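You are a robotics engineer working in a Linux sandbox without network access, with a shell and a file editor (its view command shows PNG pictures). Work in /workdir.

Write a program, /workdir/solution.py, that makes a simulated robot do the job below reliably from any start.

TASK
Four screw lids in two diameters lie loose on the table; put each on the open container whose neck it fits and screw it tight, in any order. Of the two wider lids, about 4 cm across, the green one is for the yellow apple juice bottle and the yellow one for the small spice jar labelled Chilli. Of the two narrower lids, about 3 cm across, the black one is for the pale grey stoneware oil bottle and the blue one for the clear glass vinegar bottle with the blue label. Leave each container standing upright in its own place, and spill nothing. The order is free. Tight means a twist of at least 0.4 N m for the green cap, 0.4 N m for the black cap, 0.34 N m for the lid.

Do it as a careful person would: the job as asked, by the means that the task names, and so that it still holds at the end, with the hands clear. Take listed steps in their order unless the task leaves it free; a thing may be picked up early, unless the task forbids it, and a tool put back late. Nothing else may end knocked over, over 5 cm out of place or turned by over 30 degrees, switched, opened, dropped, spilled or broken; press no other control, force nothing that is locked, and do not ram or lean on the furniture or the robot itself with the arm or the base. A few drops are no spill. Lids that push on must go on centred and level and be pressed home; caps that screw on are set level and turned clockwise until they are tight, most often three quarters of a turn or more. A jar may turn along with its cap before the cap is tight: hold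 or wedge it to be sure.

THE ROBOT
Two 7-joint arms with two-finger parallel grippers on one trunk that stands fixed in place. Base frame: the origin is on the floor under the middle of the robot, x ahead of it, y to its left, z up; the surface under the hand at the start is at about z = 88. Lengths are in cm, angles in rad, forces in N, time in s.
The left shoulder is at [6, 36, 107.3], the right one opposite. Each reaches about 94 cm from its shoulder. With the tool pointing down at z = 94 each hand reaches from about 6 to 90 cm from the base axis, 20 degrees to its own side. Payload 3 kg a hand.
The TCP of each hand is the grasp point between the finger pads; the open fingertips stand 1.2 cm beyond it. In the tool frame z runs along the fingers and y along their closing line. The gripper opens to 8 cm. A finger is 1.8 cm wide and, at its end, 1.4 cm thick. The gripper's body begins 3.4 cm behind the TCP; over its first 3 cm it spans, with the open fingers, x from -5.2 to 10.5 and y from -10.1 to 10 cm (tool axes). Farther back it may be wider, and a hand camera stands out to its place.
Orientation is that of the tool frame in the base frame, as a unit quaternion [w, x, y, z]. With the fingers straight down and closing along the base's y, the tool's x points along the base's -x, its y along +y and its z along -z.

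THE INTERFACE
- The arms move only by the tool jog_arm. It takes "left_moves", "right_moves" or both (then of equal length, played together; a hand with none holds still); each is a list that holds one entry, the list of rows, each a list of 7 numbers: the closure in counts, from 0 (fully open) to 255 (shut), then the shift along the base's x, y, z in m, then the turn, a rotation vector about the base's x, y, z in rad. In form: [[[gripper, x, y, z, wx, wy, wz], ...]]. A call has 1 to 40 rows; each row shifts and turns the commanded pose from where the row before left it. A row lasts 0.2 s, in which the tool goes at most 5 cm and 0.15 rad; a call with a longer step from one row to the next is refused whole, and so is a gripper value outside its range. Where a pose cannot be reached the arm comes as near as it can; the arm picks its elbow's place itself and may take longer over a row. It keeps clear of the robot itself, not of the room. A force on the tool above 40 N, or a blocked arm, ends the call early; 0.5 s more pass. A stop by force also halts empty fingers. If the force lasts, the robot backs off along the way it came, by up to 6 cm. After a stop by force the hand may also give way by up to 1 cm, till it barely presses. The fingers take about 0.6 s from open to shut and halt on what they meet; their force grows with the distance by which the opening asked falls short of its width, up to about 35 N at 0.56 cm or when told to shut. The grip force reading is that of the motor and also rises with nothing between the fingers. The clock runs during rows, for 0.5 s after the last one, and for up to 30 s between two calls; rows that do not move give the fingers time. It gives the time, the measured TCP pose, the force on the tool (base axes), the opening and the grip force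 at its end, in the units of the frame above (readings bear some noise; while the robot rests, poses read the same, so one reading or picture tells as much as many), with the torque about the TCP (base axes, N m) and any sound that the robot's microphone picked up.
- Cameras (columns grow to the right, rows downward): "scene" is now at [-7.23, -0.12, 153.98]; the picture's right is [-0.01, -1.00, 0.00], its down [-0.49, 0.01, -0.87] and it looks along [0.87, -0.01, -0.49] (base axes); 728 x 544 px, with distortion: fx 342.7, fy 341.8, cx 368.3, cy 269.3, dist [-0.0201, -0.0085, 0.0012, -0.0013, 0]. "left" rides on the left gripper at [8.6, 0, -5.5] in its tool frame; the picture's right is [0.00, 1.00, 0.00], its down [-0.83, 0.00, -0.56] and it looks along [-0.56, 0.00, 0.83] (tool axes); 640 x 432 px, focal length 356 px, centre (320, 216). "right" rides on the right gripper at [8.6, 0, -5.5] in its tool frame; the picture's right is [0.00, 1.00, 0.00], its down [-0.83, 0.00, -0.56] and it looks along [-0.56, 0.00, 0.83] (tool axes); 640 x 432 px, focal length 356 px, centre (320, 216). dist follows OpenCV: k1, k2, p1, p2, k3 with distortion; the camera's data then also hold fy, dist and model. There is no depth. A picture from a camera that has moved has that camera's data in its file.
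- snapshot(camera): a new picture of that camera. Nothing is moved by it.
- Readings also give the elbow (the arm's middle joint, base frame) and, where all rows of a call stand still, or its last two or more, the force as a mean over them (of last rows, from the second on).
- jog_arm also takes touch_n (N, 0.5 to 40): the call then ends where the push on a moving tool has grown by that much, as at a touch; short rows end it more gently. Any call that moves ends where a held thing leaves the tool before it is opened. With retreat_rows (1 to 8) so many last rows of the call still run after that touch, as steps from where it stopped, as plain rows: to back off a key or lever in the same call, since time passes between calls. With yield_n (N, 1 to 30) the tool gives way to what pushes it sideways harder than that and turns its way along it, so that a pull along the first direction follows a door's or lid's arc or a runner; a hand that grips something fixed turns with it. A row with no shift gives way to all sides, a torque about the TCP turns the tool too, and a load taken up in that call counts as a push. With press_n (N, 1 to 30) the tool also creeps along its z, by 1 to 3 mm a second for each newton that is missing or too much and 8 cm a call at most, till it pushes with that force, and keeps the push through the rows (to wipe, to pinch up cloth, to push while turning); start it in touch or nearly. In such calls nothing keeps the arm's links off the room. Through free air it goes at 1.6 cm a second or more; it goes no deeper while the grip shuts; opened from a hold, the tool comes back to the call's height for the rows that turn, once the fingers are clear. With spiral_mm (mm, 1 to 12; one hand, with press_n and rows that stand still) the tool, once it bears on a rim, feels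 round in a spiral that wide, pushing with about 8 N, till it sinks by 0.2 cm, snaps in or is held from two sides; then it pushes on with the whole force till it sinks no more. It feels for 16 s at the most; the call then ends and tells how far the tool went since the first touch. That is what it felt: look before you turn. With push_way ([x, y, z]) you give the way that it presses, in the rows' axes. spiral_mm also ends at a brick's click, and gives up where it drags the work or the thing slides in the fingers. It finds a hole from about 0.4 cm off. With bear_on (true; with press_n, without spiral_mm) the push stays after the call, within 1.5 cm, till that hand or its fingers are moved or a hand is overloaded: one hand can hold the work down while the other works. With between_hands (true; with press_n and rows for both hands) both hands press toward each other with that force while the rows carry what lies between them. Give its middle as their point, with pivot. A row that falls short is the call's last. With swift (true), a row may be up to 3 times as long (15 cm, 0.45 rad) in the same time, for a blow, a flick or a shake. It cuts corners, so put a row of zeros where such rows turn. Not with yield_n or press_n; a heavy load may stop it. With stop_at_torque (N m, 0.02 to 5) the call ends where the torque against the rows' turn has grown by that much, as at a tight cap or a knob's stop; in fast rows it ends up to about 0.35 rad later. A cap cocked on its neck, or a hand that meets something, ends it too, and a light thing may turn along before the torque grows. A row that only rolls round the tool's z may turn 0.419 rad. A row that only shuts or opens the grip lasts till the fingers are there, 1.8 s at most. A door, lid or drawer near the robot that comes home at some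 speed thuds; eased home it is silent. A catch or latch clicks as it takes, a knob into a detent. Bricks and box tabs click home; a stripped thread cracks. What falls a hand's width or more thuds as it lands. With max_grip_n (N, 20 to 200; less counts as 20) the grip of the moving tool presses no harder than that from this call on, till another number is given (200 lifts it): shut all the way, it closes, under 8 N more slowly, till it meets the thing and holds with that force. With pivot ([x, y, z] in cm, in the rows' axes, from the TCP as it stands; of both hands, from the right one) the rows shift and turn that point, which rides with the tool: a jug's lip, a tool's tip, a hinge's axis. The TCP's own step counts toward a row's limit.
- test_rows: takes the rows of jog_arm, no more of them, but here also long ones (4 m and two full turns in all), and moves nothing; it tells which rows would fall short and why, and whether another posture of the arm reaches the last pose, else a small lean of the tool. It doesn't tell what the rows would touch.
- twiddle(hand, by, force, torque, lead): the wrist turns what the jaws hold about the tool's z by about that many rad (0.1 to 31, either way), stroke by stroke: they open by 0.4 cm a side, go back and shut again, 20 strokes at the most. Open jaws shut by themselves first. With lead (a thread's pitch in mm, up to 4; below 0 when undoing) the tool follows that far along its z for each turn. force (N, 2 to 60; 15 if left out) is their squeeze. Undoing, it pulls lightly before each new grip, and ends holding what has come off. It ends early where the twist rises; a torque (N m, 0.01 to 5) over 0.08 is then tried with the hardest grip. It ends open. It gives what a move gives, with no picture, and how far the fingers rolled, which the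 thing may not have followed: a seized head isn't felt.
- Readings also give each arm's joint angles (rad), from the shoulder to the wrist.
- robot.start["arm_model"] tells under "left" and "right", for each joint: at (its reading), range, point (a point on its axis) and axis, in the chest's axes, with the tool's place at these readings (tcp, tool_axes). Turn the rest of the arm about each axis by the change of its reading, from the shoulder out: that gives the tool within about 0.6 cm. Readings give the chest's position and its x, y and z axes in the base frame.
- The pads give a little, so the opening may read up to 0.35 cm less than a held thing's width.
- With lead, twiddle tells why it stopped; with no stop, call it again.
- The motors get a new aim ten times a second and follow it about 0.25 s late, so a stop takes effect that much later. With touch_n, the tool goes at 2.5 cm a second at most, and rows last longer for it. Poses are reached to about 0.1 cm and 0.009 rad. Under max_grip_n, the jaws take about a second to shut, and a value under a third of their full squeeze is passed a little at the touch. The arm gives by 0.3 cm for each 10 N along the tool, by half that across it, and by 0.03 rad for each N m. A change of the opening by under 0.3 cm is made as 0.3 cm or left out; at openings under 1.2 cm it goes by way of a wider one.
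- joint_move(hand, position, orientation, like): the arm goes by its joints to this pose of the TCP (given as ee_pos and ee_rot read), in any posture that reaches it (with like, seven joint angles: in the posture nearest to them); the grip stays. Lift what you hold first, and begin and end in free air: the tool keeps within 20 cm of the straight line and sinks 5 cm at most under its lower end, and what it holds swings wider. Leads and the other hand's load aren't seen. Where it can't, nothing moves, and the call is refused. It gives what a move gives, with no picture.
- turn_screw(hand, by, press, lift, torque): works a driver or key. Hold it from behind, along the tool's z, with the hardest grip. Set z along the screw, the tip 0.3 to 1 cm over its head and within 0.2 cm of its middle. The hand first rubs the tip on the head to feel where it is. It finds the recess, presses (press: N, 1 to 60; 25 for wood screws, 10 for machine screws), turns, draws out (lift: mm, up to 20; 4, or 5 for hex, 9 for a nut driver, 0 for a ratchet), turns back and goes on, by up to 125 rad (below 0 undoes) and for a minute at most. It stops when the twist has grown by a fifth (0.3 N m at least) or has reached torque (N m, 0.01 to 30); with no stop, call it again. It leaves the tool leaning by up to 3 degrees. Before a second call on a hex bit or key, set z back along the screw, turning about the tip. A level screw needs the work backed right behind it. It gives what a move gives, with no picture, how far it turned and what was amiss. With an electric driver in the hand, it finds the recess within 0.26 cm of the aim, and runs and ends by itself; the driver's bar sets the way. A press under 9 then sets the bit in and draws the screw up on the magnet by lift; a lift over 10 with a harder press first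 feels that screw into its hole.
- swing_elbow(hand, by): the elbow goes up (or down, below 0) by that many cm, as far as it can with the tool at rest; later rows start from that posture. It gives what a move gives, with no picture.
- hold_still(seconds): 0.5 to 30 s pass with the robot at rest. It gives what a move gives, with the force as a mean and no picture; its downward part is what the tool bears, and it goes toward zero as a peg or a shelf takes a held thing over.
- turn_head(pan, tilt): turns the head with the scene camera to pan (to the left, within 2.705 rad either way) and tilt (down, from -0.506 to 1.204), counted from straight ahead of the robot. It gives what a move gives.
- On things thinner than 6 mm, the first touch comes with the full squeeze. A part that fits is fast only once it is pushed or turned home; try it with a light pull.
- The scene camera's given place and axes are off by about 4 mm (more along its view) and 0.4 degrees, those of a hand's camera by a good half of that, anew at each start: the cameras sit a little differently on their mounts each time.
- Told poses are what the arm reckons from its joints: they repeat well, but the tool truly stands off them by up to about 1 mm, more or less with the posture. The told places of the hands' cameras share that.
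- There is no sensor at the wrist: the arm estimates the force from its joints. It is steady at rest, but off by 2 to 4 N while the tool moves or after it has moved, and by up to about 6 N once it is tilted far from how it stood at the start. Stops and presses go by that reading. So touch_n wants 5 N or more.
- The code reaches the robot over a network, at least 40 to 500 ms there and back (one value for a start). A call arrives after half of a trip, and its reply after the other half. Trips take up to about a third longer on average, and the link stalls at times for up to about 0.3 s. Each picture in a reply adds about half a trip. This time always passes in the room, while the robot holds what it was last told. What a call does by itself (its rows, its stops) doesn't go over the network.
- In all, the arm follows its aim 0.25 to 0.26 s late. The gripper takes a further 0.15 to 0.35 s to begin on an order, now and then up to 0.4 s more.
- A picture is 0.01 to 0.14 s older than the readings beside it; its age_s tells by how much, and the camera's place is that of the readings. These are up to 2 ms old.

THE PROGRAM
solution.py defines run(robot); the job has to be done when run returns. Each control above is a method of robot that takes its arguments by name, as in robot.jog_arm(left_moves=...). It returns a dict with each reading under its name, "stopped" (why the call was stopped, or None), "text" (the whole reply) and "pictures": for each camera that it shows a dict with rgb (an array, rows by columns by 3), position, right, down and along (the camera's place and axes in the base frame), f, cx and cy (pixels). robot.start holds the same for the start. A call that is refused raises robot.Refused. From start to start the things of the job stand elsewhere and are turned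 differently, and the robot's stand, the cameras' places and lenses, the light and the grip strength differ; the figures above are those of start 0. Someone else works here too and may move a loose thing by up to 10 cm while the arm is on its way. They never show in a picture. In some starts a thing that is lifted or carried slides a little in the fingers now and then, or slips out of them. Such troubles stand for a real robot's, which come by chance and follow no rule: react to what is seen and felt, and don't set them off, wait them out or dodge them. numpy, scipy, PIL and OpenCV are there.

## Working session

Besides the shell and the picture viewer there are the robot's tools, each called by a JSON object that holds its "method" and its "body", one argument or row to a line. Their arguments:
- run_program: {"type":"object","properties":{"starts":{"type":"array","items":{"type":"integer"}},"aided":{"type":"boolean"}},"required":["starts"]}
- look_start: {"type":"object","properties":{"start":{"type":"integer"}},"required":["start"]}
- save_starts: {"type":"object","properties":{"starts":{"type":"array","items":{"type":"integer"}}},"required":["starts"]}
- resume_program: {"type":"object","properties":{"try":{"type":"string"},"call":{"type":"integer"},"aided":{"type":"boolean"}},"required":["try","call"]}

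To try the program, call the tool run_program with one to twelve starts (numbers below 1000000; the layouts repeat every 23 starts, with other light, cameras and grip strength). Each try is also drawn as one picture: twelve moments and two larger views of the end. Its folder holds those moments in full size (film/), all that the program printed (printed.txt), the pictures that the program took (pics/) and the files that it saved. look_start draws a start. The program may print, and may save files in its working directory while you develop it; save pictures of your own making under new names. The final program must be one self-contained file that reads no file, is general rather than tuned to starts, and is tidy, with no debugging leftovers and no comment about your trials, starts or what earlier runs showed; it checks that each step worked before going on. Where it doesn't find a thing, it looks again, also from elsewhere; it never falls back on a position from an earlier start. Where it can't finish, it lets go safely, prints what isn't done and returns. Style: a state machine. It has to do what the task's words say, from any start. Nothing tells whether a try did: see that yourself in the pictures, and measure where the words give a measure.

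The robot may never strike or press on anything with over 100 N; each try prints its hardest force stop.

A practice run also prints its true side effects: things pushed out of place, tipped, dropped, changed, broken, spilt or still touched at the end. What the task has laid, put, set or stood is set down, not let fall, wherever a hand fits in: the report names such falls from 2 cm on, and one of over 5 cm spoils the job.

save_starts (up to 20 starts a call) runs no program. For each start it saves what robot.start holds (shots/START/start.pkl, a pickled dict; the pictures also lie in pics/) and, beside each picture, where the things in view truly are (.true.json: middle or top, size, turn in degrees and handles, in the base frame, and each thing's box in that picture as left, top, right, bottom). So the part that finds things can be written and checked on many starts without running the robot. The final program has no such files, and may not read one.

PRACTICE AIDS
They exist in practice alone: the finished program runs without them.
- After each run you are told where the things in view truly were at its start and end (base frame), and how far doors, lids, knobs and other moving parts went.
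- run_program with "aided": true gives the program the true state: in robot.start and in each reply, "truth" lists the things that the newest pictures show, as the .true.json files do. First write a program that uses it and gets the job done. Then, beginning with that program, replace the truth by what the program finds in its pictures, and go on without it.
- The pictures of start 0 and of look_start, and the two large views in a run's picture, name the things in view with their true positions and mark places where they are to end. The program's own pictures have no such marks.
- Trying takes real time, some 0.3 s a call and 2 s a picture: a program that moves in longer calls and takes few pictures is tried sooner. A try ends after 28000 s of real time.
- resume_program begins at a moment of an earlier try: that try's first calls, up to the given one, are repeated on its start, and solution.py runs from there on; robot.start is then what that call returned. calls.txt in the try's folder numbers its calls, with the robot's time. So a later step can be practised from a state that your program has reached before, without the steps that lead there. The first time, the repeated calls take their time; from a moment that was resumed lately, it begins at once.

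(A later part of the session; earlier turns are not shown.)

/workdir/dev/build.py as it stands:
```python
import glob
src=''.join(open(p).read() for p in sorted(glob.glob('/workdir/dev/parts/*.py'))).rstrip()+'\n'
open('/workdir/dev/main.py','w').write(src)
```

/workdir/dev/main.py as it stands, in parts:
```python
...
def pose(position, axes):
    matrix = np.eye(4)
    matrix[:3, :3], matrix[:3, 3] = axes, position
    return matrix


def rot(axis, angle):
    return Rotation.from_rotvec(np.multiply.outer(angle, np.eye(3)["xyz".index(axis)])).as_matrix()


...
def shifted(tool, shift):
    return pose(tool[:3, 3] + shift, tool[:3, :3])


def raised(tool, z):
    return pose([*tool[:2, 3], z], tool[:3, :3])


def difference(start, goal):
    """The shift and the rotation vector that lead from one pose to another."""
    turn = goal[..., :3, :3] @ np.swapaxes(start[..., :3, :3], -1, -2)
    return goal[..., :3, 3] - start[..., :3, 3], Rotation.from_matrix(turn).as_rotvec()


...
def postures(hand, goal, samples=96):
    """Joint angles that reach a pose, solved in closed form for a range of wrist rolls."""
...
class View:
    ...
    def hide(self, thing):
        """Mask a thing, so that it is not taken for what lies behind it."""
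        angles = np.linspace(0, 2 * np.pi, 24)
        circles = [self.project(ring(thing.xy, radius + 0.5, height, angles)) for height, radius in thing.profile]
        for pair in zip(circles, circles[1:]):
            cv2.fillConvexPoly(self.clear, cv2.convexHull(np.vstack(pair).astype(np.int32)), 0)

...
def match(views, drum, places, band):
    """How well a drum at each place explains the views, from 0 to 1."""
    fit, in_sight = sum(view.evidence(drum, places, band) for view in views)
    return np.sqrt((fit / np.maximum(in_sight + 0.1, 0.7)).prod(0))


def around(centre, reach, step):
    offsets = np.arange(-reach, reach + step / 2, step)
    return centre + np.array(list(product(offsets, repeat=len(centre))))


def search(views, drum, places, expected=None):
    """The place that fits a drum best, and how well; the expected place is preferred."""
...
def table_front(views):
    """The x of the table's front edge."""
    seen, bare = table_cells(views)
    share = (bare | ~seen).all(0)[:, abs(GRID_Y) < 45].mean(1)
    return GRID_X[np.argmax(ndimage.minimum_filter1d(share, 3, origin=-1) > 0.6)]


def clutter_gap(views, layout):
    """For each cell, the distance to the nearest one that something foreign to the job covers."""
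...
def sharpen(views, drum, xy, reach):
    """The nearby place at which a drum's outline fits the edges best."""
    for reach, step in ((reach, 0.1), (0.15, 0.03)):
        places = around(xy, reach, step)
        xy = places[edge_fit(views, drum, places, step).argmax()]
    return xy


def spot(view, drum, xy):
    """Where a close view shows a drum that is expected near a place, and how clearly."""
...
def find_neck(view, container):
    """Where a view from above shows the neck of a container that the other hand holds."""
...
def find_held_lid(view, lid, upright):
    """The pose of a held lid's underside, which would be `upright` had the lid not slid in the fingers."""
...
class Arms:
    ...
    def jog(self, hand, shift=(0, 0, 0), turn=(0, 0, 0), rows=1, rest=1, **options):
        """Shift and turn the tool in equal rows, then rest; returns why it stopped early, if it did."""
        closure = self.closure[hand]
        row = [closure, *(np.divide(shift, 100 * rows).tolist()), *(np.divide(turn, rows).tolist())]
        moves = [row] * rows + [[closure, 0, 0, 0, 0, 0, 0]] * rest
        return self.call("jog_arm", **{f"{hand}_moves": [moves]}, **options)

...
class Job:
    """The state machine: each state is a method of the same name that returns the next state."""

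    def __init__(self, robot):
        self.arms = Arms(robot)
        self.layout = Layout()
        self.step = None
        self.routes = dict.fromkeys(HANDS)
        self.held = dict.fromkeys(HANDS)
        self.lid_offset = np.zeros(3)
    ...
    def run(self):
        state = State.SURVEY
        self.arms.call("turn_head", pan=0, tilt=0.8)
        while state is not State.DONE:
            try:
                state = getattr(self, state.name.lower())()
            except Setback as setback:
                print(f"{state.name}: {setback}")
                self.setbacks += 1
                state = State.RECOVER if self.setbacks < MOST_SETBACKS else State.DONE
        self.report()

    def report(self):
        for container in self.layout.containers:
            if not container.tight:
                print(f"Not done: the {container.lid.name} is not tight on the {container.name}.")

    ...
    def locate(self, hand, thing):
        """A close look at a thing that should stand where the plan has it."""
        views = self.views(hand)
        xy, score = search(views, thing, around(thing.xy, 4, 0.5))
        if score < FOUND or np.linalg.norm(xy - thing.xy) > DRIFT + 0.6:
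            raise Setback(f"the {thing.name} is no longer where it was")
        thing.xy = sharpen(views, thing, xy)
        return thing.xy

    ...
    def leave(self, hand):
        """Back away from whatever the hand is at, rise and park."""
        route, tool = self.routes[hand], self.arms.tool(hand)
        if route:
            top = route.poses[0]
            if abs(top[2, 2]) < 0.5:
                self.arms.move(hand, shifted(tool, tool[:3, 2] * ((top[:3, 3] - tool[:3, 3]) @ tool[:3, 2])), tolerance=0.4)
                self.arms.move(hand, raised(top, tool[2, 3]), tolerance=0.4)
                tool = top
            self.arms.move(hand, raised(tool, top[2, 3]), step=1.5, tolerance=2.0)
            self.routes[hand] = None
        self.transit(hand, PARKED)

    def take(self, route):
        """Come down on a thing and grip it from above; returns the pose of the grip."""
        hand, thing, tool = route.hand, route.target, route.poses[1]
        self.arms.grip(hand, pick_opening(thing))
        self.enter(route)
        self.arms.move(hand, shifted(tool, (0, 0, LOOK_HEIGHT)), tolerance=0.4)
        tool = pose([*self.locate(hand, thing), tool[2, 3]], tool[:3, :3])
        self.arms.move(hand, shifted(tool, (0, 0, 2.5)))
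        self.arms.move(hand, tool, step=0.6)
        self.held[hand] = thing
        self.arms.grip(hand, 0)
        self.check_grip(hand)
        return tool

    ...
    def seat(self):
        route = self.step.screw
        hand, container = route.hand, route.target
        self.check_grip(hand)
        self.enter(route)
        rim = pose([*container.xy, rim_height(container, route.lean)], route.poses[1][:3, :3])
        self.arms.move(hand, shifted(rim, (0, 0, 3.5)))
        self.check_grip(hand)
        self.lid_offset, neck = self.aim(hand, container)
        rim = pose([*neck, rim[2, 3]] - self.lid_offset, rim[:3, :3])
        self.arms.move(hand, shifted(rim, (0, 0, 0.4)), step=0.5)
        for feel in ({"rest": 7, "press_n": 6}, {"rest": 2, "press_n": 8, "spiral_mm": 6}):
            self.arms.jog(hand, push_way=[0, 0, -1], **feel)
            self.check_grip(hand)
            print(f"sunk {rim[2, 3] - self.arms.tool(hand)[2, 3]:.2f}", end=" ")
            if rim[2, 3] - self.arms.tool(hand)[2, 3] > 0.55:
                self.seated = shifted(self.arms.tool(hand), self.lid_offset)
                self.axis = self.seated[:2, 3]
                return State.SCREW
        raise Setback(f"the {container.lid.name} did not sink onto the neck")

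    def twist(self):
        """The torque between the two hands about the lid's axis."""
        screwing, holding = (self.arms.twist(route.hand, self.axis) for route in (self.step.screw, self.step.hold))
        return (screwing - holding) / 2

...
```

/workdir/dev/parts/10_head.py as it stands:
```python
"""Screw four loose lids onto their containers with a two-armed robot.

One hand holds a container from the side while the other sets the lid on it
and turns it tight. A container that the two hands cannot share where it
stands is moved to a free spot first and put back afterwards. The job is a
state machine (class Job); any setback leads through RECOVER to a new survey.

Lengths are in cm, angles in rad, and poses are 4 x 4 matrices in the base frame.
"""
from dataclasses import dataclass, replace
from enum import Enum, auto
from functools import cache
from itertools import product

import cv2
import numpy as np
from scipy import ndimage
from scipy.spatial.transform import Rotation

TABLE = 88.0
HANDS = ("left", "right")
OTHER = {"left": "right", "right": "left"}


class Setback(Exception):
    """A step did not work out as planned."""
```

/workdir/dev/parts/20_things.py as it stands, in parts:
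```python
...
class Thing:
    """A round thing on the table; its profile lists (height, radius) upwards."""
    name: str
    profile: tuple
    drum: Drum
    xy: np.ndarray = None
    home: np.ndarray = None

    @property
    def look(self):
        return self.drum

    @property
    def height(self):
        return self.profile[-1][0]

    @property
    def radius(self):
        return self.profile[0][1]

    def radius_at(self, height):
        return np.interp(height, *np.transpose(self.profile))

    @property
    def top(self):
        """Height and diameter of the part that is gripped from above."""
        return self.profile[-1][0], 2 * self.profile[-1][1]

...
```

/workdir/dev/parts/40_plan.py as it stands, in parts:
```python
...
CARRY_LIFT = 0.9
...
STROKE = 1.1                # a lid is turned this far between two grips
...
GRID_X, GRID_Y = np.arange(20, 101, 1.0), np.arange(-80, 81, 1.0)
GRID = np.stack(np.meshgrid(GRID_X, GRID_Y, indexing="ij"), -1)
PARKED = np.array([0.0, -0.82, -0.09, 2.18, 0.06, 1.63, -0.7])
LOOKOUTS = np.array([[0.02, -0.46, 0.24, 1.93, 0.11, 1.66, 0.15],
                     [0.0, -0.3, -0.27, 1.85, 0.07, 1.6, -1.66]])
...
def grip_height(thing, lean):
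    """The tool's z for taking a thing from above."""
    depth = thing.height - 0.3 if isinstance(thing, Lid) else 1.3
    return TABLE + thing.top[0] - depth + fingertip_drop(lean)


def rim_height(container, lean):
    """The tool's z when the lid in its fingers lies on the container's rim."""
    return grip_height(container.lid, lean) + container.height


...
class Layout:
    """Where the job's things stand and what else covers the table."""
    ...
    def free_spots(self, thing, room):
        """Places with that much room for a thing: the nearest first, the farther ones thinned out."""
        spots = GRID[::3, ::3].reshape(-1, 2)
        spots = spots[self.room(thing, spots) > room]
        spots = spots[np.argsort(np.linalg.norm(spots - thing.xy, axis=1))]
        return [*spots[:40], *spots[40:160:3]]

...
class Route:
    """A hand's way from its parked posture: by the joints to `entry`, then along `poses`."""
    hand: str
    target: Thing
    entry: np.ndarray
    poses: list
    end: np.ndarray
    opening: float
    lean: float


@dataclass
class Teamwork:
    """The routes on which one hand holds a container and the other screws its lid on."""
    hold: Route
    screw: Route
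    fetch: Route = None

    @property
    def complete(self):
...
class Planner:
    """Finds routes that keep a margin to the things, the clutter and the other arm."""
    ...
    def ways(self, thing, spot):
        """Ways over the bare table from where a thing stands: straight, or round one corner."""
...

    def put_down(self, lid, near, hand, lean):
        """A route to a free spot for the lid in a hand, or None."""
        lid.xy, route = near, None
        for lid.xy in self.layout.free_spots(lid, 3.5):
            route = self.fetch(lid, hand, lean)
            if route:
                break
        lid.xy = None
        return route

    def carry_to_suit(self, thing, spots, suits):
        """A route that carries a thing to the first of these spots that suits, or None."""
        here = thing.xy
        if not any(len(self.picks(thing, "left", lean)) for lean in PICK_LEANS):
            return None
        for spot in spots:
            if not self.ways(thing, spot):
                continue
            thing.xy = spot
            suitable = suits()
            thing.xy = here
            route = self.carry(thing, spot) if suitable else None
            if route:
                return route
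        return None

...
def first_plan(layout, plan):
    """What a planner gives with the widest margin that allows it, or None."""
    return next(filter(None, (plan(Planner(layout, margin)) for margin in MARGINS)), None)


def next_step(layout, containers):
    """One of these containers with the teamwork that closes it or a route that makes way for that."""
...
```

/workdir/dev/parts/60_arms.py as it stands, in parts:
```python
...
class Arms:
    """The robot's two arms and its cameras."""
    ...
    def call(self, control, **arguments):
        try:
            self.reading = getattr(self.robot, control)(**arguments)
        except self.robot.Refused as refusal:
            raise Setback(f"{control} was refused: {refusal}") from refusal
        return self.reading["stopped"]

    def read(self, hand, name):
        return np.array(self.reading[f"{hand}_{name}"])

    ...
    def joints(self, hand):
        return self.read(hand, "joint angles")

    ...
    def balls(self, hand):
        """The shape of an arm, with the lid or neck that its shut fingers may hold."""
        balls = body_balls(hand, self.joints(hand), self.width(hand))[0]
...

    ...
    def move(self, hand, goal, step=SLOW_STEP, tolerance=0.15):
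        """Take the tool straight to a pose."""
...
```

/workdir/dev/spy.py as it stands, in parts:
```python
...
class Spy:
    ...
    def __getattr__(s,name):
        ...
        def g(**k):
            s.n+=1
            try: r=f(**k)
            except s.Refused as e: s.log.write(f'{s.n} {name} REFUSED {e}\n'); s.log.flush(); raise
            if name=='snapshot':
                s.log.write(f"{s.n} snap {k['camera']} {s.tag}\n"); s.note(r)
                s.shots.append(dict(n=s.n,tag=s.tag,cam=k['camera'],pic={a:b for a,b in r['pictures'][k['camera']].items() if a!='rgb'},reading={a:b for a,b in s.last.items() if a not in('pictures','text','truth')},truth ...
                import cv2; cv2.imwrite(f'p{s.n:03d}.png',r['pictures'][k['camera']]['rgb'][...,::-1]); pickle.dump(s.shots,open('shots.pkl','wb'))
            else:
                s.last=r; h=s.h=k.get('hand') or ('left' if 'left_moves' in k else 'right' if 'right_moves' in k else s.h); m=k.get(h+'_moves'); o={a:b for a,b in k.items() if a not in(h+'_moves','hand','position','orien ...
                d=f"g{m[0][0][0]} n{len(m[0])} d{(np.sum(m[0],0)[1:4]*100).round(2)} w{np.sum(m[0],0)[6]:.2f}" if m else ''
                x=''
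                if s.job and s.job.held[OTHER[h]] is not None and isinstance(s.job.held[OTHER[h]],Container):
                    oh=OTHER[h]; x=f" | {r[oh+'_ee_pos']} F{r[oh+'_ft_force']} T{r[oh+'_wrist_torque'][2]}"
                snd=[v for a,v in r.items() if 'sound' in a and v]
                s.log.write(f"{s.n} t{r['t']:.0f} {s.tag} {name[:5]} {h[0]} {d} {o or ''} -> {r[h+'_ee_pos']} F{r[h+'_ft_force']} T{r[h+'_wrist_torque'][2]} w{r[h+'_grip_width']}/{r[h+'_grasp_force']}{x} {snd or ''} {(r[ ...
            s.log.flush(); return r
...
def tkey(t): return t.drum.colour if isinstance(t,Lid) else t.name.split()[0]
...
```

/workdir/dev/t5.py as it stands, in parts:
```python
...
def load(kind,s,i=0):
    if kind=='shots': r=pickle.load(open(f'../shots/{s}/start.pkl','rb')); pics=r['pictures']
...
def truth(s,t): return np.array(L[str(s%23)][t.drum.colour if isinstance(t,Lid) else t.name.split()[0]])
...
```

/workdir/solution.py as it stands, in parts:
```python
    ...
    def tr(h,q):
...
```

```bash
cd /workdir/dev; export OMP_NUM_THREADS=1 OPENBLAS_NUM_THREADS=1; python3 - <<'E'
p='parts/40_plan.py'; s=open(p).read()
s=s.replace("            if not self.ways(thing, spot):\n","            if np.linalg.norm(spot - here) < 2 or not self.ways(thing, spot):\n")
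open(p,'w').write(s)
E
cat > parts/70_job.py <<'E'
# ---------------------------------------------------------------- the job

FOUND = 0.45                # the least match that counts as seeing a thing in a survey
SURE = 0.55                 # a poorer match calls for views from elsewhere
IN_PLACE = 1.5              # a thing farther than this from a place is not at it
LOOK_HEIGHT = 6.5           # a hand takes its last look from this far above its grip
SUNK = 0.55                 # a lid that has found the neck lies at least this far below the rim
LEAD = 0.055                # a lid sinks this far per rad
TIGHT = 0.52                # N m, well above what the task asks for
SNUG = 0.3                  # N m; a lid that takes less has not come to its seat
LEAST_TURN = 3.0            # a lid that stops sooner sits cocked
MOST_TURN = 8.0             # a lid that does not stop by then has missed the thread
MOST_FAILURES = 5           # for each container
MOST_SETBACKS = 25
MOST_CARRIES = 24


class State(Enum):
    SURVEY = auto()
    CHOOSE = auto()
    CARRY = auto()
    PUT_DOWN = auto()
    FETCH = auto()
    HOLD = auto()
    SEAT = auto()
    RESUME = auto()
    SCREW = auto()
    TIGHTEN = auto()
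    UNSCREW = auto()
    RELEASE = auto()
    DONE = auto()


class Job:
    """The state machine: each state is a method of the same name that returns the next state."""

    def __init__(self, robot):
        self.arms = Arms(robot)
        self.layout = Layout()
        self.container = None                   # the one that is being worked on
        self.step = None                        # the Route or Teamwork that is being carried out
        self.routes = dict.fromkeys(HANDS)      # the route that each hand is on
        self.held = dict.fromkeys(HANDS)        # the route on which each hand took what it holds
        self.seated = None                      # the pose for gripping the lid on the neck
        self.carries = 0

    def run(self):
        state, setbacks = State.SURVEY, 0
        self.arms.call("turn_head", pan=0, tilt=0.8)
        while state is not State.DONE:
            try:
                state = getattr(self, state.name.lower())()
            except Setback as setback:
                print(f"{state.name}: {setback}")
                setbacks += 1
                if self.container:
                    self.container.failures += 1
                self.layout.shunned += [route for route in self.routes.values() if route]
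                state = State.RELEASE if setbacks < MOST_SETBACKS else State.DONE
        self.report()

    def report(self):
        for container in self.layout.containers:
            if not container.tight:
                print(f"Not done: the {container.lid.name} is not tight on the {container.name}.")
            if container.away:
                print(f"Not done: the {container.name} is not back in its place.")

    # -- looking

    def find_things(self, views):
        """Place every thing that is not in a hand or on a neck; returns the poorest match."""
        layout = self.layout
        layout.front = table_front(views)
        places = GRID[(GRID_X > layout.front) & (GRID_X < 85)][:, abs(GRID_Y) < 65].reshape(-1, 2)
        in_hand = [route.target for route in self.held.values() if route]
        loose = [each.lid for each in layout.containers if not each.capped and each.lid not in in_hand]
        poorest = 1.0
        for thing in layout.containers + loose:
            xy, score = search(views, thing.look, places, thing.xy)
            poorest = min(poorest, score)
            if score > FOUND:
                thing.seen_at(sharpen(views, thing.look, xy, 0.3))
                for view in views:
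                    view.hide(thing)
            elif thing in loose:
                thing.xy = None
        layout.clutter_gap = clutter_gap(views, layout)
        return poorest

    def locate(self, hand, thing, drum):
        """A close look at a thing that should stand where the plan has it."""
        xy, score = spot(self.arms.view(hand), drum, thing.xy)
        if score < 0.2 or np.linalg.norm(xy - thing.xy) > IN_PLACE:
            raise Setback(f"the {thing.name} is no longer where it was")
        thing.xy = xy
        return xy

    def aim(self, route):
        """The pose that sets the lid, as it lies in the fingers, level on the rim of its container."""
        container, tool, view = route.target, self.arms.tool(route.hand), self.arms.view(route.hand)
        level = rot("z", np.arctan2(tool[1, 0], tool[0, 0]))
        drop = grip_height(container.lid, route.lean) - TABLE
        upright = pose(tool[:3, 3] - (0, 0, drop), level)
        lid = find_held_lid(view, container.lid, upright)
        slide, tilt = (np.linalg.norm(part) for part in difference(upright, lid))
        if slide > 0.7 or tilt > 0.15:
            raise Setback(f"the {container.lid.name} has slid in the fingers")
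        rim = pose([*find_neck(view, container), TABLE + container.height], level)
        return rim @ np.linalg.inv(lid) @ tool, rim[:3, 3] + (0, 0, drop)

    # -- getting in and out

    def swing(self, hand, goal):
        """Take an arm through free air to a posture; the robot may refuse one way and take another."""
        planner, other_arm = Planner(self.layout, 0.0), self.arms.balls(OTHER[hand])
        for attempt in range(8):
            start = self.arms.joints(hand)
            waypoints = planner.waypoints(hand, start, goal, other_arm)
            middle = next(islice(waypoints, attempt, None), (start + goal) / 2)
            if self.arms.swing(hand, middle) and self.arms.swing(hand, goal):
                return
        raise Setback(f"the {hand} arm finds no way to its next posture")

    def enter(self, route):
        self.routes[route.hand] = None
        self.swing(route.hand, route.entry)
        self.routes[route.hand] = route

    def leave(self, hand):
        """Back away from whatever the hand is at, rise and park."""
        arms, route, tool = self.arms, self.routes[hand], self.arms.tool(hand)
        if route:
            top = route.poses[0]
            if route.from_the_side:
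                back = tool[:3, 2] * ((top[:3, 3] - tool[:3, 3]) @ tool[:3, 2])
                arms.move(hand, shifted(tool, back), tolerance=0.4)
                arms.move(hand, raised(top, tool[2, 3]), tolerance=0.4)
                tool = top
            arms.move(hand, raised(tool, top[2, 3]), step=1.5, tolerance=2.0)
            self.routes[hand] = None
        self.swing(hand, PARKED)

    # -- gripping

    def take(self, route, drum):
        """Come down on a thing and grip it from above; returns the pose of the grip."""
        hand, tool = route.hand, route.poses[1]
        self.arms.grip(hand, route.opening)
        self.enter(route)
        self.arms.move(hand, shifted(tool, (0, 0, LOOK_HEIGHT)), tolerance=0.4)
        tool = pose([*self.locate(hand, route.target, drum), tool[2, 3]], tool[:3, :3])
        self.arms.move(hand, shifted(tool, (0, 0, 2.5)))
        self.arms.move(hand, tool, step=0.6)
        self.shut(route)
        return tool

    def shut(self, route):
        self.held[route.hand] = route
        self.arms.grip(route.hand, 0)
        self.check_grip(route.hand)

    def gripping(self, hand):
        route = self.held[hand]
        return route is not None and abs(self.arms.width(hand) + 0.12 - route.width) < 0.45

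    def check_grip(self, hand):
        if not self.gripping(hand):
            raise Setback(f"the {hand} hand does not have the {self.held[hand].target.name} in its grip")

    def let_go(self, hand):
        self.arms.grip(hand, self.held[hand].opening)
        self.held[hand] = None

    # -- turning

    def twist(self):
        """The torque between the two hands about the lid's axis."""
        screwing, holding = (self.arms.twist(route.hand, self.seated[:2, 3])
                             for route in (self.step.screw, self.step.hold))
        return (screwing - holding) / 2

    def regrip(self, ahead=0.0):
        """Take the lid anew, so far into a stroke; returns the twist that is read with no load."""
        route = self.step.screw
        self.let_go(route.hand)
        slack = self.twist()
        position = self.seated[:3, 3] - (0, 0, np.clip(LEAD * self.container.turned, 0, 0.25))
        self.arms.move(route.hand, pose(position, rot("z", -ahead) @ self.seated[:3, :3]))
        slack = (slack + self.twist()) / 2
        self.shut(route)
        return slack

    def turn(self, angle, lead=LEAD, **options):
        """Turn the lid clockwise; returns why that stopped early, if it did."""
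        hand = self.step.screw.hand
        before = self.arms.tool(hand)
        stopped = self.arms.jog(hand, (0, 0, -lead * angle), (0, 0, -angle), int(abs(angle) / 0.07) + 1,
                                pivot=[*(self.seated - before)[:2, 3].tolist(), 0], **options)
        self.container.turned -= difference(before, self.arms.tool(hand))[1][2]
        for each in HANDS:
            self.check_grip(each)
        return stopped

    # -- the states

    def survey(self):
        """Find all things, if need be with more views from other postures."""
        for hand in HANDS:
            self.leave(hand)
        views = [self.arms.view(camera) for camera in ("scene", *HANDS)]
        for lookout in LOOKOUTS:
            if self.find_things(deepcopy(views)) > SURE:
                return State.CHOOSE
            for hand in HANDS:
                self.swing(hand, lookout)
                views += [self.arms.view(hand), self.arms.view("scene")]
                self.swing(hand, PARKED)
        self.find_things(deepcopy(views))
        for container in self.layout.containers:
            if container.xy is not None and container.lid.xy is None and not self.lid_in_hand(container.lid):
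                container.capped |= match(views, container.crown, around(container.xy, 0.6, 0.2), 0.4).max() > 0.36
        return State.CHOOSE

    def lid_in_hand(self, lid):
        return any(route and route.target is lid for route in self.held.values())

    def choose(self):
        """Free the hands first, then close what can be closed, and last put back what was moved."""
        layout = self.layout
        for hand, route in self.held.items():
            if route:
                self.step = first_plan(layout, lambda planner: planner.put_down(route))
                return State.PUT_DOWN if self.step else State.DONE
        hopeful = [each for each in layout.containers if each.xy is not None and each.failures < MOST_FAILURES]
        unfinished = [each for each in hopeful if not each.tight and (each.capped or each.lid.xy is not None)]
        self.container, self.step = next_step(layout, unfinished)
        if isinstance(self.step, Teamwork):
            return State.HOLD if self.container.capped else State.FETCH
        if self.step and self.carries < MOST_CARRIES:
            return State.CARRY
        for self.container in (each for each in layout.containers if each.away):
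            self.step = first_plan(layout, lambda planner: planner.carry(self.container, self.container.home))
            if self.step and self.carries < MOST_CARRIES + 12:
                return State.CARRY
        return State.DONE

    def carry(self):
        """Move a thing to another spot, just off the table."""
        route = self.step
        hand, thing = route.hand, route.target
        self.carries += 1
        capped = isinstance(thing, Container) and thing.capped
        lifted = shifted(self.take(route, thing.crown if capped else thing.drum), (0, 0, CARRY_LIFT))
        thing.handled = True
        self.arms.move(hand, lifted, step=0.4)
        for waypoint in route.poses[2:-1]:
            self.check_grip(hand)
            self.arms.move(hand, raised(waypoint, lifted[2, 3]), step=0.7, tolerance=0.3)
        self.check_grip(hand)
        return State.RELEASE

    def put_down(self):
        """Lay a lid that is still in a hand on a free spot."""
        route = self.step
        self.enter(route)
        self.arms.move(route.hand, shifted(route.poses[1], (0, 0, 2.5)), tolerance=0.4)
        self.arms.move(route.hand, shifted(route.poses[1], (0, 0, 0.15)), step=0.3, tolerance=0.5)
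        self.let_go(route.hand)
        route.target.xy = route.poses[1][:2, 3]
        return State.SURVEY

    def fetch(self):
        """Pick up the lid and wait with it."""
        route = self.step.fetch
        self.take(route, route.target.drum)
        route.target.xy = None
        self.leave(route.hand)
        self.check_grip(route.hand)
        return State.HOLD

    def hold(self):
        """Take the container from the side with the other hand."""
        route, container = self.step.hold, self.container
        hand, planned = route.hand, container.xy
        self.arms.grip(hand, route.opening)
        self.enter(route)
        self.arms.move(hand, route.poses[1], tolerance=0.4)
        shift = (*(self.locate(hand, container, container.drum) - planned), 0)
        self.arms.move(hand, shifted(route.poses[1], shift))
        self.arms.move(hand, shifted(route.poses[2], shift), step=0.6)
        container.handled = True
        self.shut(route)
        return State.RESUME if container.capped else State.SEAT

    def seat(self):
        """Set the lid on the neck and press it lightly, feeling round for the neck if it does not sink."""
        route, container, arms = self.step.screw, self.container, self.arms
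        hand = route.hand
        self.check_grip(hand)
        self.enter(route)
        arms.move(hand, pose([*container.xy, rim_height(container, route.lean) + 3.5], route.poses[1][:3, :3]))
        self.check_grip(hand)
        on_rim, grip = self.aim(route)
        arms.move(hand, shifted(on_rim, (0, 0, 1.5)))
        arms.move(hand, shifted(on_rim, (0, 0, 0.4)), step=0.4)
        for feel in ({"rest": 9, "press_n": 6}, {"rest": 2, "press_n": 8, "spiral_mm": 6}):
            arms.jog(hand, push_way=[0, 0, -1], **feel)
            self.check_grip(hand)
            moved = difference(on_rim, arms.tool(hand))[0]
            if -moved[2] > SUNK:
                self.seated = pose(grip + moved, route.poses[1][:3, :3])
                self.held[hand], container.capped, container.turned = route, True, 0.0
                return State.SCREW
        raise Setback(f"the {container.lid.name} did not sink onto the neck")

    def resume(self):
        """Take hold of a lid that already sits on its neck."""
        self.seated = self.take(self.step.screw, self.container.crown)
        self.seated[2, 3] += 0.25
        return State.SCREW

    def screw(self):
        """Run the lid down by one stroke."""
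        if self.turn(STROKE, stop_at_torque=0.35) or self.container.turned > MOST_TURN:
            return State.TIGHTEN
        self.regrip()
        return State.SCREW

    def tighten(self):
        """Turn on in small steps till the twist is reached or the fingers slip on the seated lid."""
        container = self.container
        early = container.turned < LEAST_TURN - 1
        slack, twists = self.regrip(), [0.0, 0.0]
        while len(twists) < 14 and min(twists[-2:]) < (SNUG + 0.1 if early else TIGHT):
            self.turn(0.08, lead=0)
            twists.append(self.twist() - slack)
        reached, slipping = len(twists) < 14, min(np.mean(twists[4:9] or 0), np.mean(twists[9:] or 0)) > SNUG
        if not (reached or slipping):
            if container.turned > MOST_TURN:
                return State.UNSCREW
            self.regrip()
            return State.SCREW
        if container.turned < LEAST_TURN:
            return State.UNSCREW
        container.tight = True
        return State.RELEASE

    def unscrew(self):
        """Turn back a lid that sits cocked or has missed the thread, and lift it off."""
        route, container = self.step.screw, self.container
        container.turned = min(container.turned, 5.0)
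        while container.turned > -0.5:
            self.regrip(ahead=STROKE)
            self.turn(-STROKE)
        if not self.arms.jog(route.hand, (0, 0, 2), rows=6, touch_n=12):
            self.held[route.hand], container.capped = replace(route, target=container.lid), False
        raise Setback(f"the {container.lid.name} did not run down the thread")

    def release(self):
        """Withdraw the hands, the upper one first; only a loose lid stays in the fingers."""
        for hand in sorted(HANDS, key=lambda each: -self.arms.tool(each)[2, 3]):
            route = self.held[hand]
            if route and route is self.step:
                self.arms.move(hand, raised(self.arms.tool(hand), route.poses[1][2, 3]), step=0.3, tolerance=0.3)
                route.target.xy = self.arms.tool(hand)[:2, 3]
                self.let_go(hand)
            elif route and not (isinstance(route.target, Lid) and route.target.xy is None and self.gripping(hand)):
                self.let_go(hand)
            self.leave(hand)
        return State.SURVEY


def run(robot):
    Job(robot).run()
E
python3 - <<'E'
p='parts/10_head.py'; s=open(p).read()
s=s.replace("from dataclasses","from copy import deepcopy\nfrom dataclasses").replace("import product","import islice, product").replace("leads through RECOVER","leads through RELEASE")
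open(p,'w').write(s)
p='parts/20_things.py'; s=open(p).read()
s=s.replace('''    home: np.ndarray = None

    @property
    def look(self):
        return self.drum

''','''    home: np.ndarray = None
    handled: bool = False       # whether the robot may have moved it since it was last seen

    @property
    def look(self):
        return self.drum

    def seen_at(self, xy):
        self.xy, self.handled = xy, False

''')
s=s.replace('''    @property
    def crown(self):''','''    @property
    def away(self):
        return self.xy is not None and np.linalg.norm(self.xy - self.home) > 2.0

    def seen_at(self, xy):
        """Its own place is where it first stood, or where someone else has put it since."""
        if self.xy is None or not (self.handled or self.away) and np.linalg.norm(xy - self.xy) > 2.0:
            self.home = xy
        super().seen_at(xy)

    @property
    def crown(self):''')
open(p,'w').write(s)
p='parts/40_plan.py'; s=open(p).read()
s=s.replace('''    opening: float
    lean: float
''','''    opening: float
    lean: float

    @property
    def from_the_side(self):
        return abs(self.poses[0][2, 2]) < 0.5

    @property
    def width(self):
        """The width of what the hand grips on this route."""
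        return 2 * self.target.radius if self.from_the_side else self.target.top[1]
''')
s=s.replace('''    def put_down(self, lid, near, hand, lean):
        """A route to a free spot for the lid in a hand, or None."""
        lid.xy, route = near, None
        for lid.xy in self.layout.free_spots(lid, 3.5):
            route = self.fetch(lid, hand, lean)
''','''    def put_down(self, taken):
        """A route to a free spot for the lid that was taken on another route, or None."""
        lid, route = taken.target, None
        lid.xy = taken.poses[1][:2, 3]
        for lid.xy in self.layout.free_spots(lid, 3.5):
            route = self.fetch(lid, taken.hand, taken.lean)
''')
open(p,'w').write(s)
E
python3 build.py; python3 -c "import main"
python3 - <<'E'
s=open('spy.py').read()
s=s.replace("if s.job and s.job.held[OTHER[h]] is not None and isinstance(s.job.held[OTHER[h]],Container):","if s.job and s.job.held[OTHER[h]] is not None and s.job.held[OTHER[h]].from_the_side:")
s=s.replace("s.log.write(f'{s.n} {name} REFUSED {e}\\n')","s.log.write(f'{s.n} {name} REFUSED {e} {np.round(k.get(\"like\",0),2)}\\n')")
open('spy.py','w').write(s)
E
cat > aided2.py <<'E'
import sys; sys.path.insert(0,'/workdir/dev')
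from spy import *
@tagged
class Watched(Job):
    """Runs on its own perception; the truth is only logged."""
    def true(self,t): return np.array(self.arms.robot.truth[tkey(t)]['centre'])
    def note(self,*a): self.arms.robot.log.write('      # '+' '.join(map(str,a))+'\n')
    def locate(self,hand,thing,drum):
        self.arms.robot.tag+=':'+tkey(thing)
        xy=super().locate(hand,thing,drum)
        if self.arms.robot.truth:
            e=xy-self.true(thing)[:2]
            if np.linalg.norm(e)>0.5: print('locate',thing.name,hand,e)
        return xy
    def aim(self,route):
        c=route.target; self.arms.robot.tag+=':'+tkey(c); T=self.arms.tool(route.hand)
        on,grip=super().aim(route)
        if self.arms.robot.truth:
            lid=(on@np.linalg.inv(T)@[*self.true(c.lid),1])[:3]; e=lid-(*self.true(c)[:2],TABLE+c.height+c.lid.height/2); t=self.arms.robot.truth[tkey(c.lid)]['tilt']
            self.note('aim',tkey(c),e,t)
            if t>2 or np.linalg.norm(e)>0.45: print('aim',tkey(c),e,t)
        return on,grip
    def twist(self):
        t=super().twist(); tr=self.arms.robot.truth; c=self.container
        self.note('tw',tkey(c),'%.2f %.2f'%(c.turned,t),(tr[tkey(c.lid)]['yaw']-tr[tkey(c)]['yaw'])%360 if tr else '')
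        return t
    def tighten(self):
        st=super().tighten(); print(self.container.name[:3],'%.1f'%self.container.turned,st.name[:3],end='; '); return st
def run(robot): Watched(Spy(robot)).run()
E
cp aided2.py ../solution.py
```

```text
(no output)
```

{"method": "run_program", "body": {
  "starts": [1,3,7,11],
  "aided": true
}}

```text
start 1: the program ran to its end; ended at 737 s after 305 calls; force stops 0; side effects: none; picture: runs/015_start1/film.png
truly, at the start (base frame, cm): apple juice bottle middle [54.5, 34.2, 97.9], turned 88.0 degrees; stoneware oil bottle middle [60.2, 5.6, 98.6], turned 96.0 degrees; condiment bottle middle [53.0, -34.8, 99.6], turned 36.0 degrees; spice jar middle [49.1, -12.2, 93.0], turned 35.0 degrees
truly, at the end (base frame, cm): apple juice bottle middle [54.5, 34.2, 97.9], turned 87.0 degrees; stoneware oil bottle middle [60.1, 5.7, 98.6], turned 96.0 degrees; condiment bottle middle [53.2, -35.0, 99.6], turned 36.0 degrees; spice jar middle [49.4, -11.7, 93.0], turned 32.0 degrees; lid middle [53.2, -35.0, 110.7], turned 149.0 degrees; green cap middle [54.5, 34.2, 107.4], turned -148.0 degrees
oil 4.7 REL; app 4.6 REL; spi 4.8 REL; vin 2.1 SCR; vin 4.9 REL;

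start 3: the program ran to its end; ended at 773 s after 316 calls; force stops 0; side effects: none; picture: runs/015_start3/film.png
truly, at the start (base frame, cm): apple juice bottle middle [61.5, 28.4, 97.9], turned -21.0 degrees; stoneware oil bottle middle [56.8, 13.3, 98.6], turned -84.0 degrees; condiment bottle middle [56.7, -31.8, 99.6], turned 168.0 degrees; spice jar middle [56.1, -16.6, 93.0], turned 38.0 degrees
truly, at the end (base frame, cm): apple juice bottle middle [61.6, 28.4, 97.9], turned -23.0 degrees; stoneware oil bottle middle [56.8, 13.2, 98.6], turned -85.0 degrees; condiment bottle middle [56.6, -31.8, 99.6], turned 169.0 degrees; spice jar middle [56.1, -16.6, 93.0], turned 36.0 degrees; lid middle [56.6, -31.8, 110.7], turned -133.0 degrees; green cap middle [61.6, 28.4, 107.4], turned -131.0 degrees; black cap middle [56.8, 13.2, 108.9], turned 176.0 degrees
vin 5.0 REL; spi 4.7 REL; oil 4.8 REL; app 4.7 REL;

start 7: the program ran to its end; ended at 743 s after 297 calls; force stops 0; side effects: none; picture: runs/015_start7/film.png
truly, at the start (base frame, cm): apple juice bottle middle [50.2, 17.3, 97.9], turned -87.0 degrees; stoneware oil bottle middle [59.0, 10.0, 98.6], turned -90.0 degrees; condiment bottle middle [46.6, -26.6, 99.6], turned -3.0 degrees; spice jar middle [52.1, -1.7, 93.0], turned 123.0 degrees; green cap middle [45.0, 25.0, 88.8], turned -90.0 degrees; black cap middle [45.0, 10.0, 88.8], turned -90.0 degrees; lid middle [45.0, -18.0, 88.9], turned -90.0 degrees; lid middle [45.0, -4.0, 88.9], turned -90.0 degrees
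truly, at the end (base frame, cm): apple juice bottle middle [49.5, 17.1, 97.9], turned -85.0 degrees; stoneware oil bottle middle [59.1, 10.1, 98.6], turned -91.0 degrees; condiment bottle middle [46.6, -26.6, 99.6], turned -3.0 degrees; spice jar middle [52.2, -1.6, 93.0], turned 118.0 degrees; lid middle [46.6, -26.6, 110.7], turned -37.0 degrees; green cap middle [49.5, 17.1, 107.4], turned 50.0 degrees; black cap middle [59.1, 10.1, 108.9], turned 20.0 degrees
app 4.7 REL; vin 4.9 REL; spi 4.7 REL; oil 4.9 REL;

start 11: the program ran to its end; ended at 576 s after 259 calls; force stops 0; side effects: none; picture: runs/015_start11/film.png
truly, at the start (base frame, cm): apple juice bottle middle [44.3, 39.6, 97.9], turned 101.0 degrees; stoneware oil bottle middle [55.8, 17.3, 98.6], turned 137.0 degrees; condiment bottle middle [52.4, -3.6, 99.6], turned 10.0 degrees; spice jar middle [51.6, -22.1, 93.0], turned -49.0 degrees; lid middle [45.0, -13.0, 88.9], turned -90.0 degrees; lid middle [45.0, 1.0, 88.9], turned -90.0 degrees
truly, at the end (base frame, cm): apple juice bottle middle [44.2, 39.6, 97.9], turned 100.0 degrees; stoneware oil bottle middle [55.6, 17.3, 98.6], turned 138.0 degrees; condiment bottle middle [52.6, -3.7, 99.6], turned 11.0 degrees; spice jar middle [51.8, -22.0, 93.0], turned -57.0 degrees; green cap middle [44.2, 39.6, 107.4], turned -111.0 degrees; black cap middle [55.6, 17.3, 108.9], turned 75.0 degrees; lid middle [51.8, -22.0, 97.4], turned -69.0 degrees; lid middle [52.6, -3.7, 110.7], turned -55.0 degrees
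oil 4.9 REL; app 4.7 REL; locate vinegar bottle right [ 0.71 -0.02]
vin 4.8 REL; aim spice [-0.01 -0.    0.05] 4
spi 4.9 REL;
```

```bash
cd /workdir; cat > dev/summ.py <<'E'
import sys,re,glob
for f in sorted(glob.glob(f'/workdir/runs/{sys.argv[1]}/log.txt')):
    print(f.split('/')[-2]); cur=None; tag=''; out=''; n=0
    for l in open(f):
        if l[0]!=' ':
            w=l.split(); tag=w[2] if len(w)>2 else ''
            if 'press_n' in l: out+=' S' if 'spiral' in l else ' P'
            if 'REFUSED' in l: out+=' [refused]'
            m=re.search(r' w[\d.]+/([\d.]+)',l)
            if m and tag=='tighten' and float(m[1])>10: force=m[1]
        elif '# aim' in l:
            if out: print(out,'F',force)
            out='  '+l.strip()[6:]
        elif '# tw' in l and tag=='tighten':
            w=l.split(); out+=f" {float(w[4])*100:.0f}"+(f"@{float(w[5]):.0f}" if len(w)>5 else '')
    print(out,'F',force)
E
python3 dev/summ.py '015*'; grep -n "yellow \[" runs/015_start11/log.txt | tail -12
```

```text
015_start1
  oil [0.07 0.2  0.16] 0 P S -14@114 -15@114 27@112 44@107 52@104 F 43.8
  apple [0.01 0.04 0.02] 0 P -10@132 -8@132 54@129 64@125 F 43.8
  spice [-0.02 -0.23  0.15] 0 P S 2@292 5@292 48@290 49@285 62@280 77@276 F 44.7
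  vinegar [-0.   -0.   -0.03] 0 P S -5@317 -15@317 -22@314 -7@309 -8@304 -29@300 -9@295 -14@290 -12@286 -11@282 -6@276 1@272 -9@268 -10@264 -2@265 -2@265 -8@117 -10@117 29@114 63@112 74@112 F 44.3
015_start11
  oil [ 0.28 -0.23  0.19] 0 P S -2@315 -6@315 36@312 33@308 46@304 40@304 46@304 52@300 57@296 F 40.8
  apple [-0.06  0.22  0.02] 0 P S 3@160 -2@159 42@157 58@152 76@149 F 40.6
  vinegar [0.26 0.2  0.21] 0 P S 7@296 9@296 65@294 67@294 [refused] F 40.9
  spice [-0.01 -0.    0.05] 4 P 2@10 10@10 28@8 33@3 24@2 43@1 54@357 59@352 60@348 F 40.9
015_start3
  vinegar [0.36 0.06 0.19] 1 P S 2@84 6@84 9@79 17@75 17@71 24@66 25@63 26@59 50@58 41@58 63@57 69@57 F 33.0
  spice [ 0.07 -0.17  0.08] 1 P S 15@249 18@249 78@247 82@243 F 32.8
  oil [0.02 0.13 0.02] 0 P 3@268 -1@268 45@266 44@266 55@264 61@261 F 32.9
  apple [ 0.13 -0.06  0.08] 1 P 23@263 25@263 73@261 82@256 95@252 F 32.2
015_start7
 [refused] [refused] [refused] [refused] [refused] F 32.2
  apple [-0.26 -0.09  0.04] 0 P S 4@146 4@146 56@143 66@138 80@135 F 26.7
  vinegar [-0.04  0.31  0.15] 0 P S 16@326 7@326 73@326 85@326 F 26.5
  spice [ 0.1  -0.07  0.14] 0 P 20@107 15@107 79@105 76@103 F 27.0
  oil [ 0.05 -0.16  0.07] 0 P 17@114 19@114 72@113 65@113 70@113 82@110 F 26.0
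6:      yellow [45.0, 1.0, 88.9] tilt 0 yaw -90.0
306:      yellow [45.0, 1.0, 118.9] tilt 0 yaw -92.0
308:      yellow [45.5, 21.5, 126.4] tilt 5 yaw -88.0
310:      yellow [36.1, 38.2, 130.8] tilt 4 yaw -86.0
321:      yellow [55.9, 16.6, 131.5] tilt 8 yaw -116.0
323:      yellow [51.5, -22.4, 118.8] tilt 4 yaw -152.0
325:      yellow [51.7, -22.2, 102.1] tilt 4 yaw -151.0
329:      yellow [51.7, -22.2, 100.5] tilt 3 yaw -151.0
331:      yellow [51.6, -22.2, 99.3] tilt 2 yaw -151.0
333:      yellow [51.6, -22.2, 97.7] tilt 0 yaw -151.0
```

```bash
cd /workdir; ls; cat solution.py; wc -l dev/main.py dev/parts/*
```

```text
dev
out
pics
runs
shots
solution.py
start0
import sys; sys.path.insert(0,'/workdir/dev')
from spy import *
@tagged
class Watched(Job):
    """Runs on its own perception; the truth is only logged."""
    def true(self,t): return np.array(self.arms.robot.truth[tkey(t)]['centre'])
    def note(self,*a): self.arms.robot.log.write('      # '+' '.join(map(str,a))+'\n')
    def locate(self,hand,thing,drum):
        self.arms.robot.tag+=':'+tkey(thing)
        xy=super().locate(hand,thing,drum)
        if self.arms.robot.truth:
            e=xy-self.true(thing)[:2]
            if np.linalg.norm(e)>0.5: print('locate',thing.name,hand,e)
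        return xy
    def aim(self,route):
        c=route.target; self.arms.robot.tag+=':'+tkey(c); T=self.arms.tool(route.hand)
        on,grip=super().aim(route)
        if self.arms.robot.truth:
            lid=(on@np.linalg.inv(T)@[*self.true(c.lid),1])[:3]; e=lid-(*self.true(c)[:2],TABLE+c.height+c.lid.height/2); t=self.arms.robot.truth[tkey(c.lid)]['tilt']
            self.note('aim',tkey(c),e,t)
            if t>2 or np.linalg.norm(e)>0.45: print('aim',tkey(c),e,t)
        return on,grip
    def twist(self):
        t=super().twist(); tr=self.arms.robot.truth; c=self.container
        self.note('tw',tkey(c),'%.2f %.2f'%(c.turned,t),(tr[tkey(c.lid)]['yaw']-tr[tkey(c)]['yaw'])%360 if tr else '')
        return t
    def tighten(self):
        st=super().tighten(); print(self.container.name[:3],'%.1f'%self.container.turned,st.name[:3],end='; '); return st
def run(robot): Watched(Spy(robot)).run()
  1382 dev/main.py
    29 dev/parts/10_head.py
   125 dev/parts/20_things.py
   170 dev/parts/30_kin.py
   352 dev/parts/40_plan.py
   232 dev/parts/50_see.py
    99 dev/parts/60_arms.py
   375 dev/parts/70_job.py
  2764 total
```

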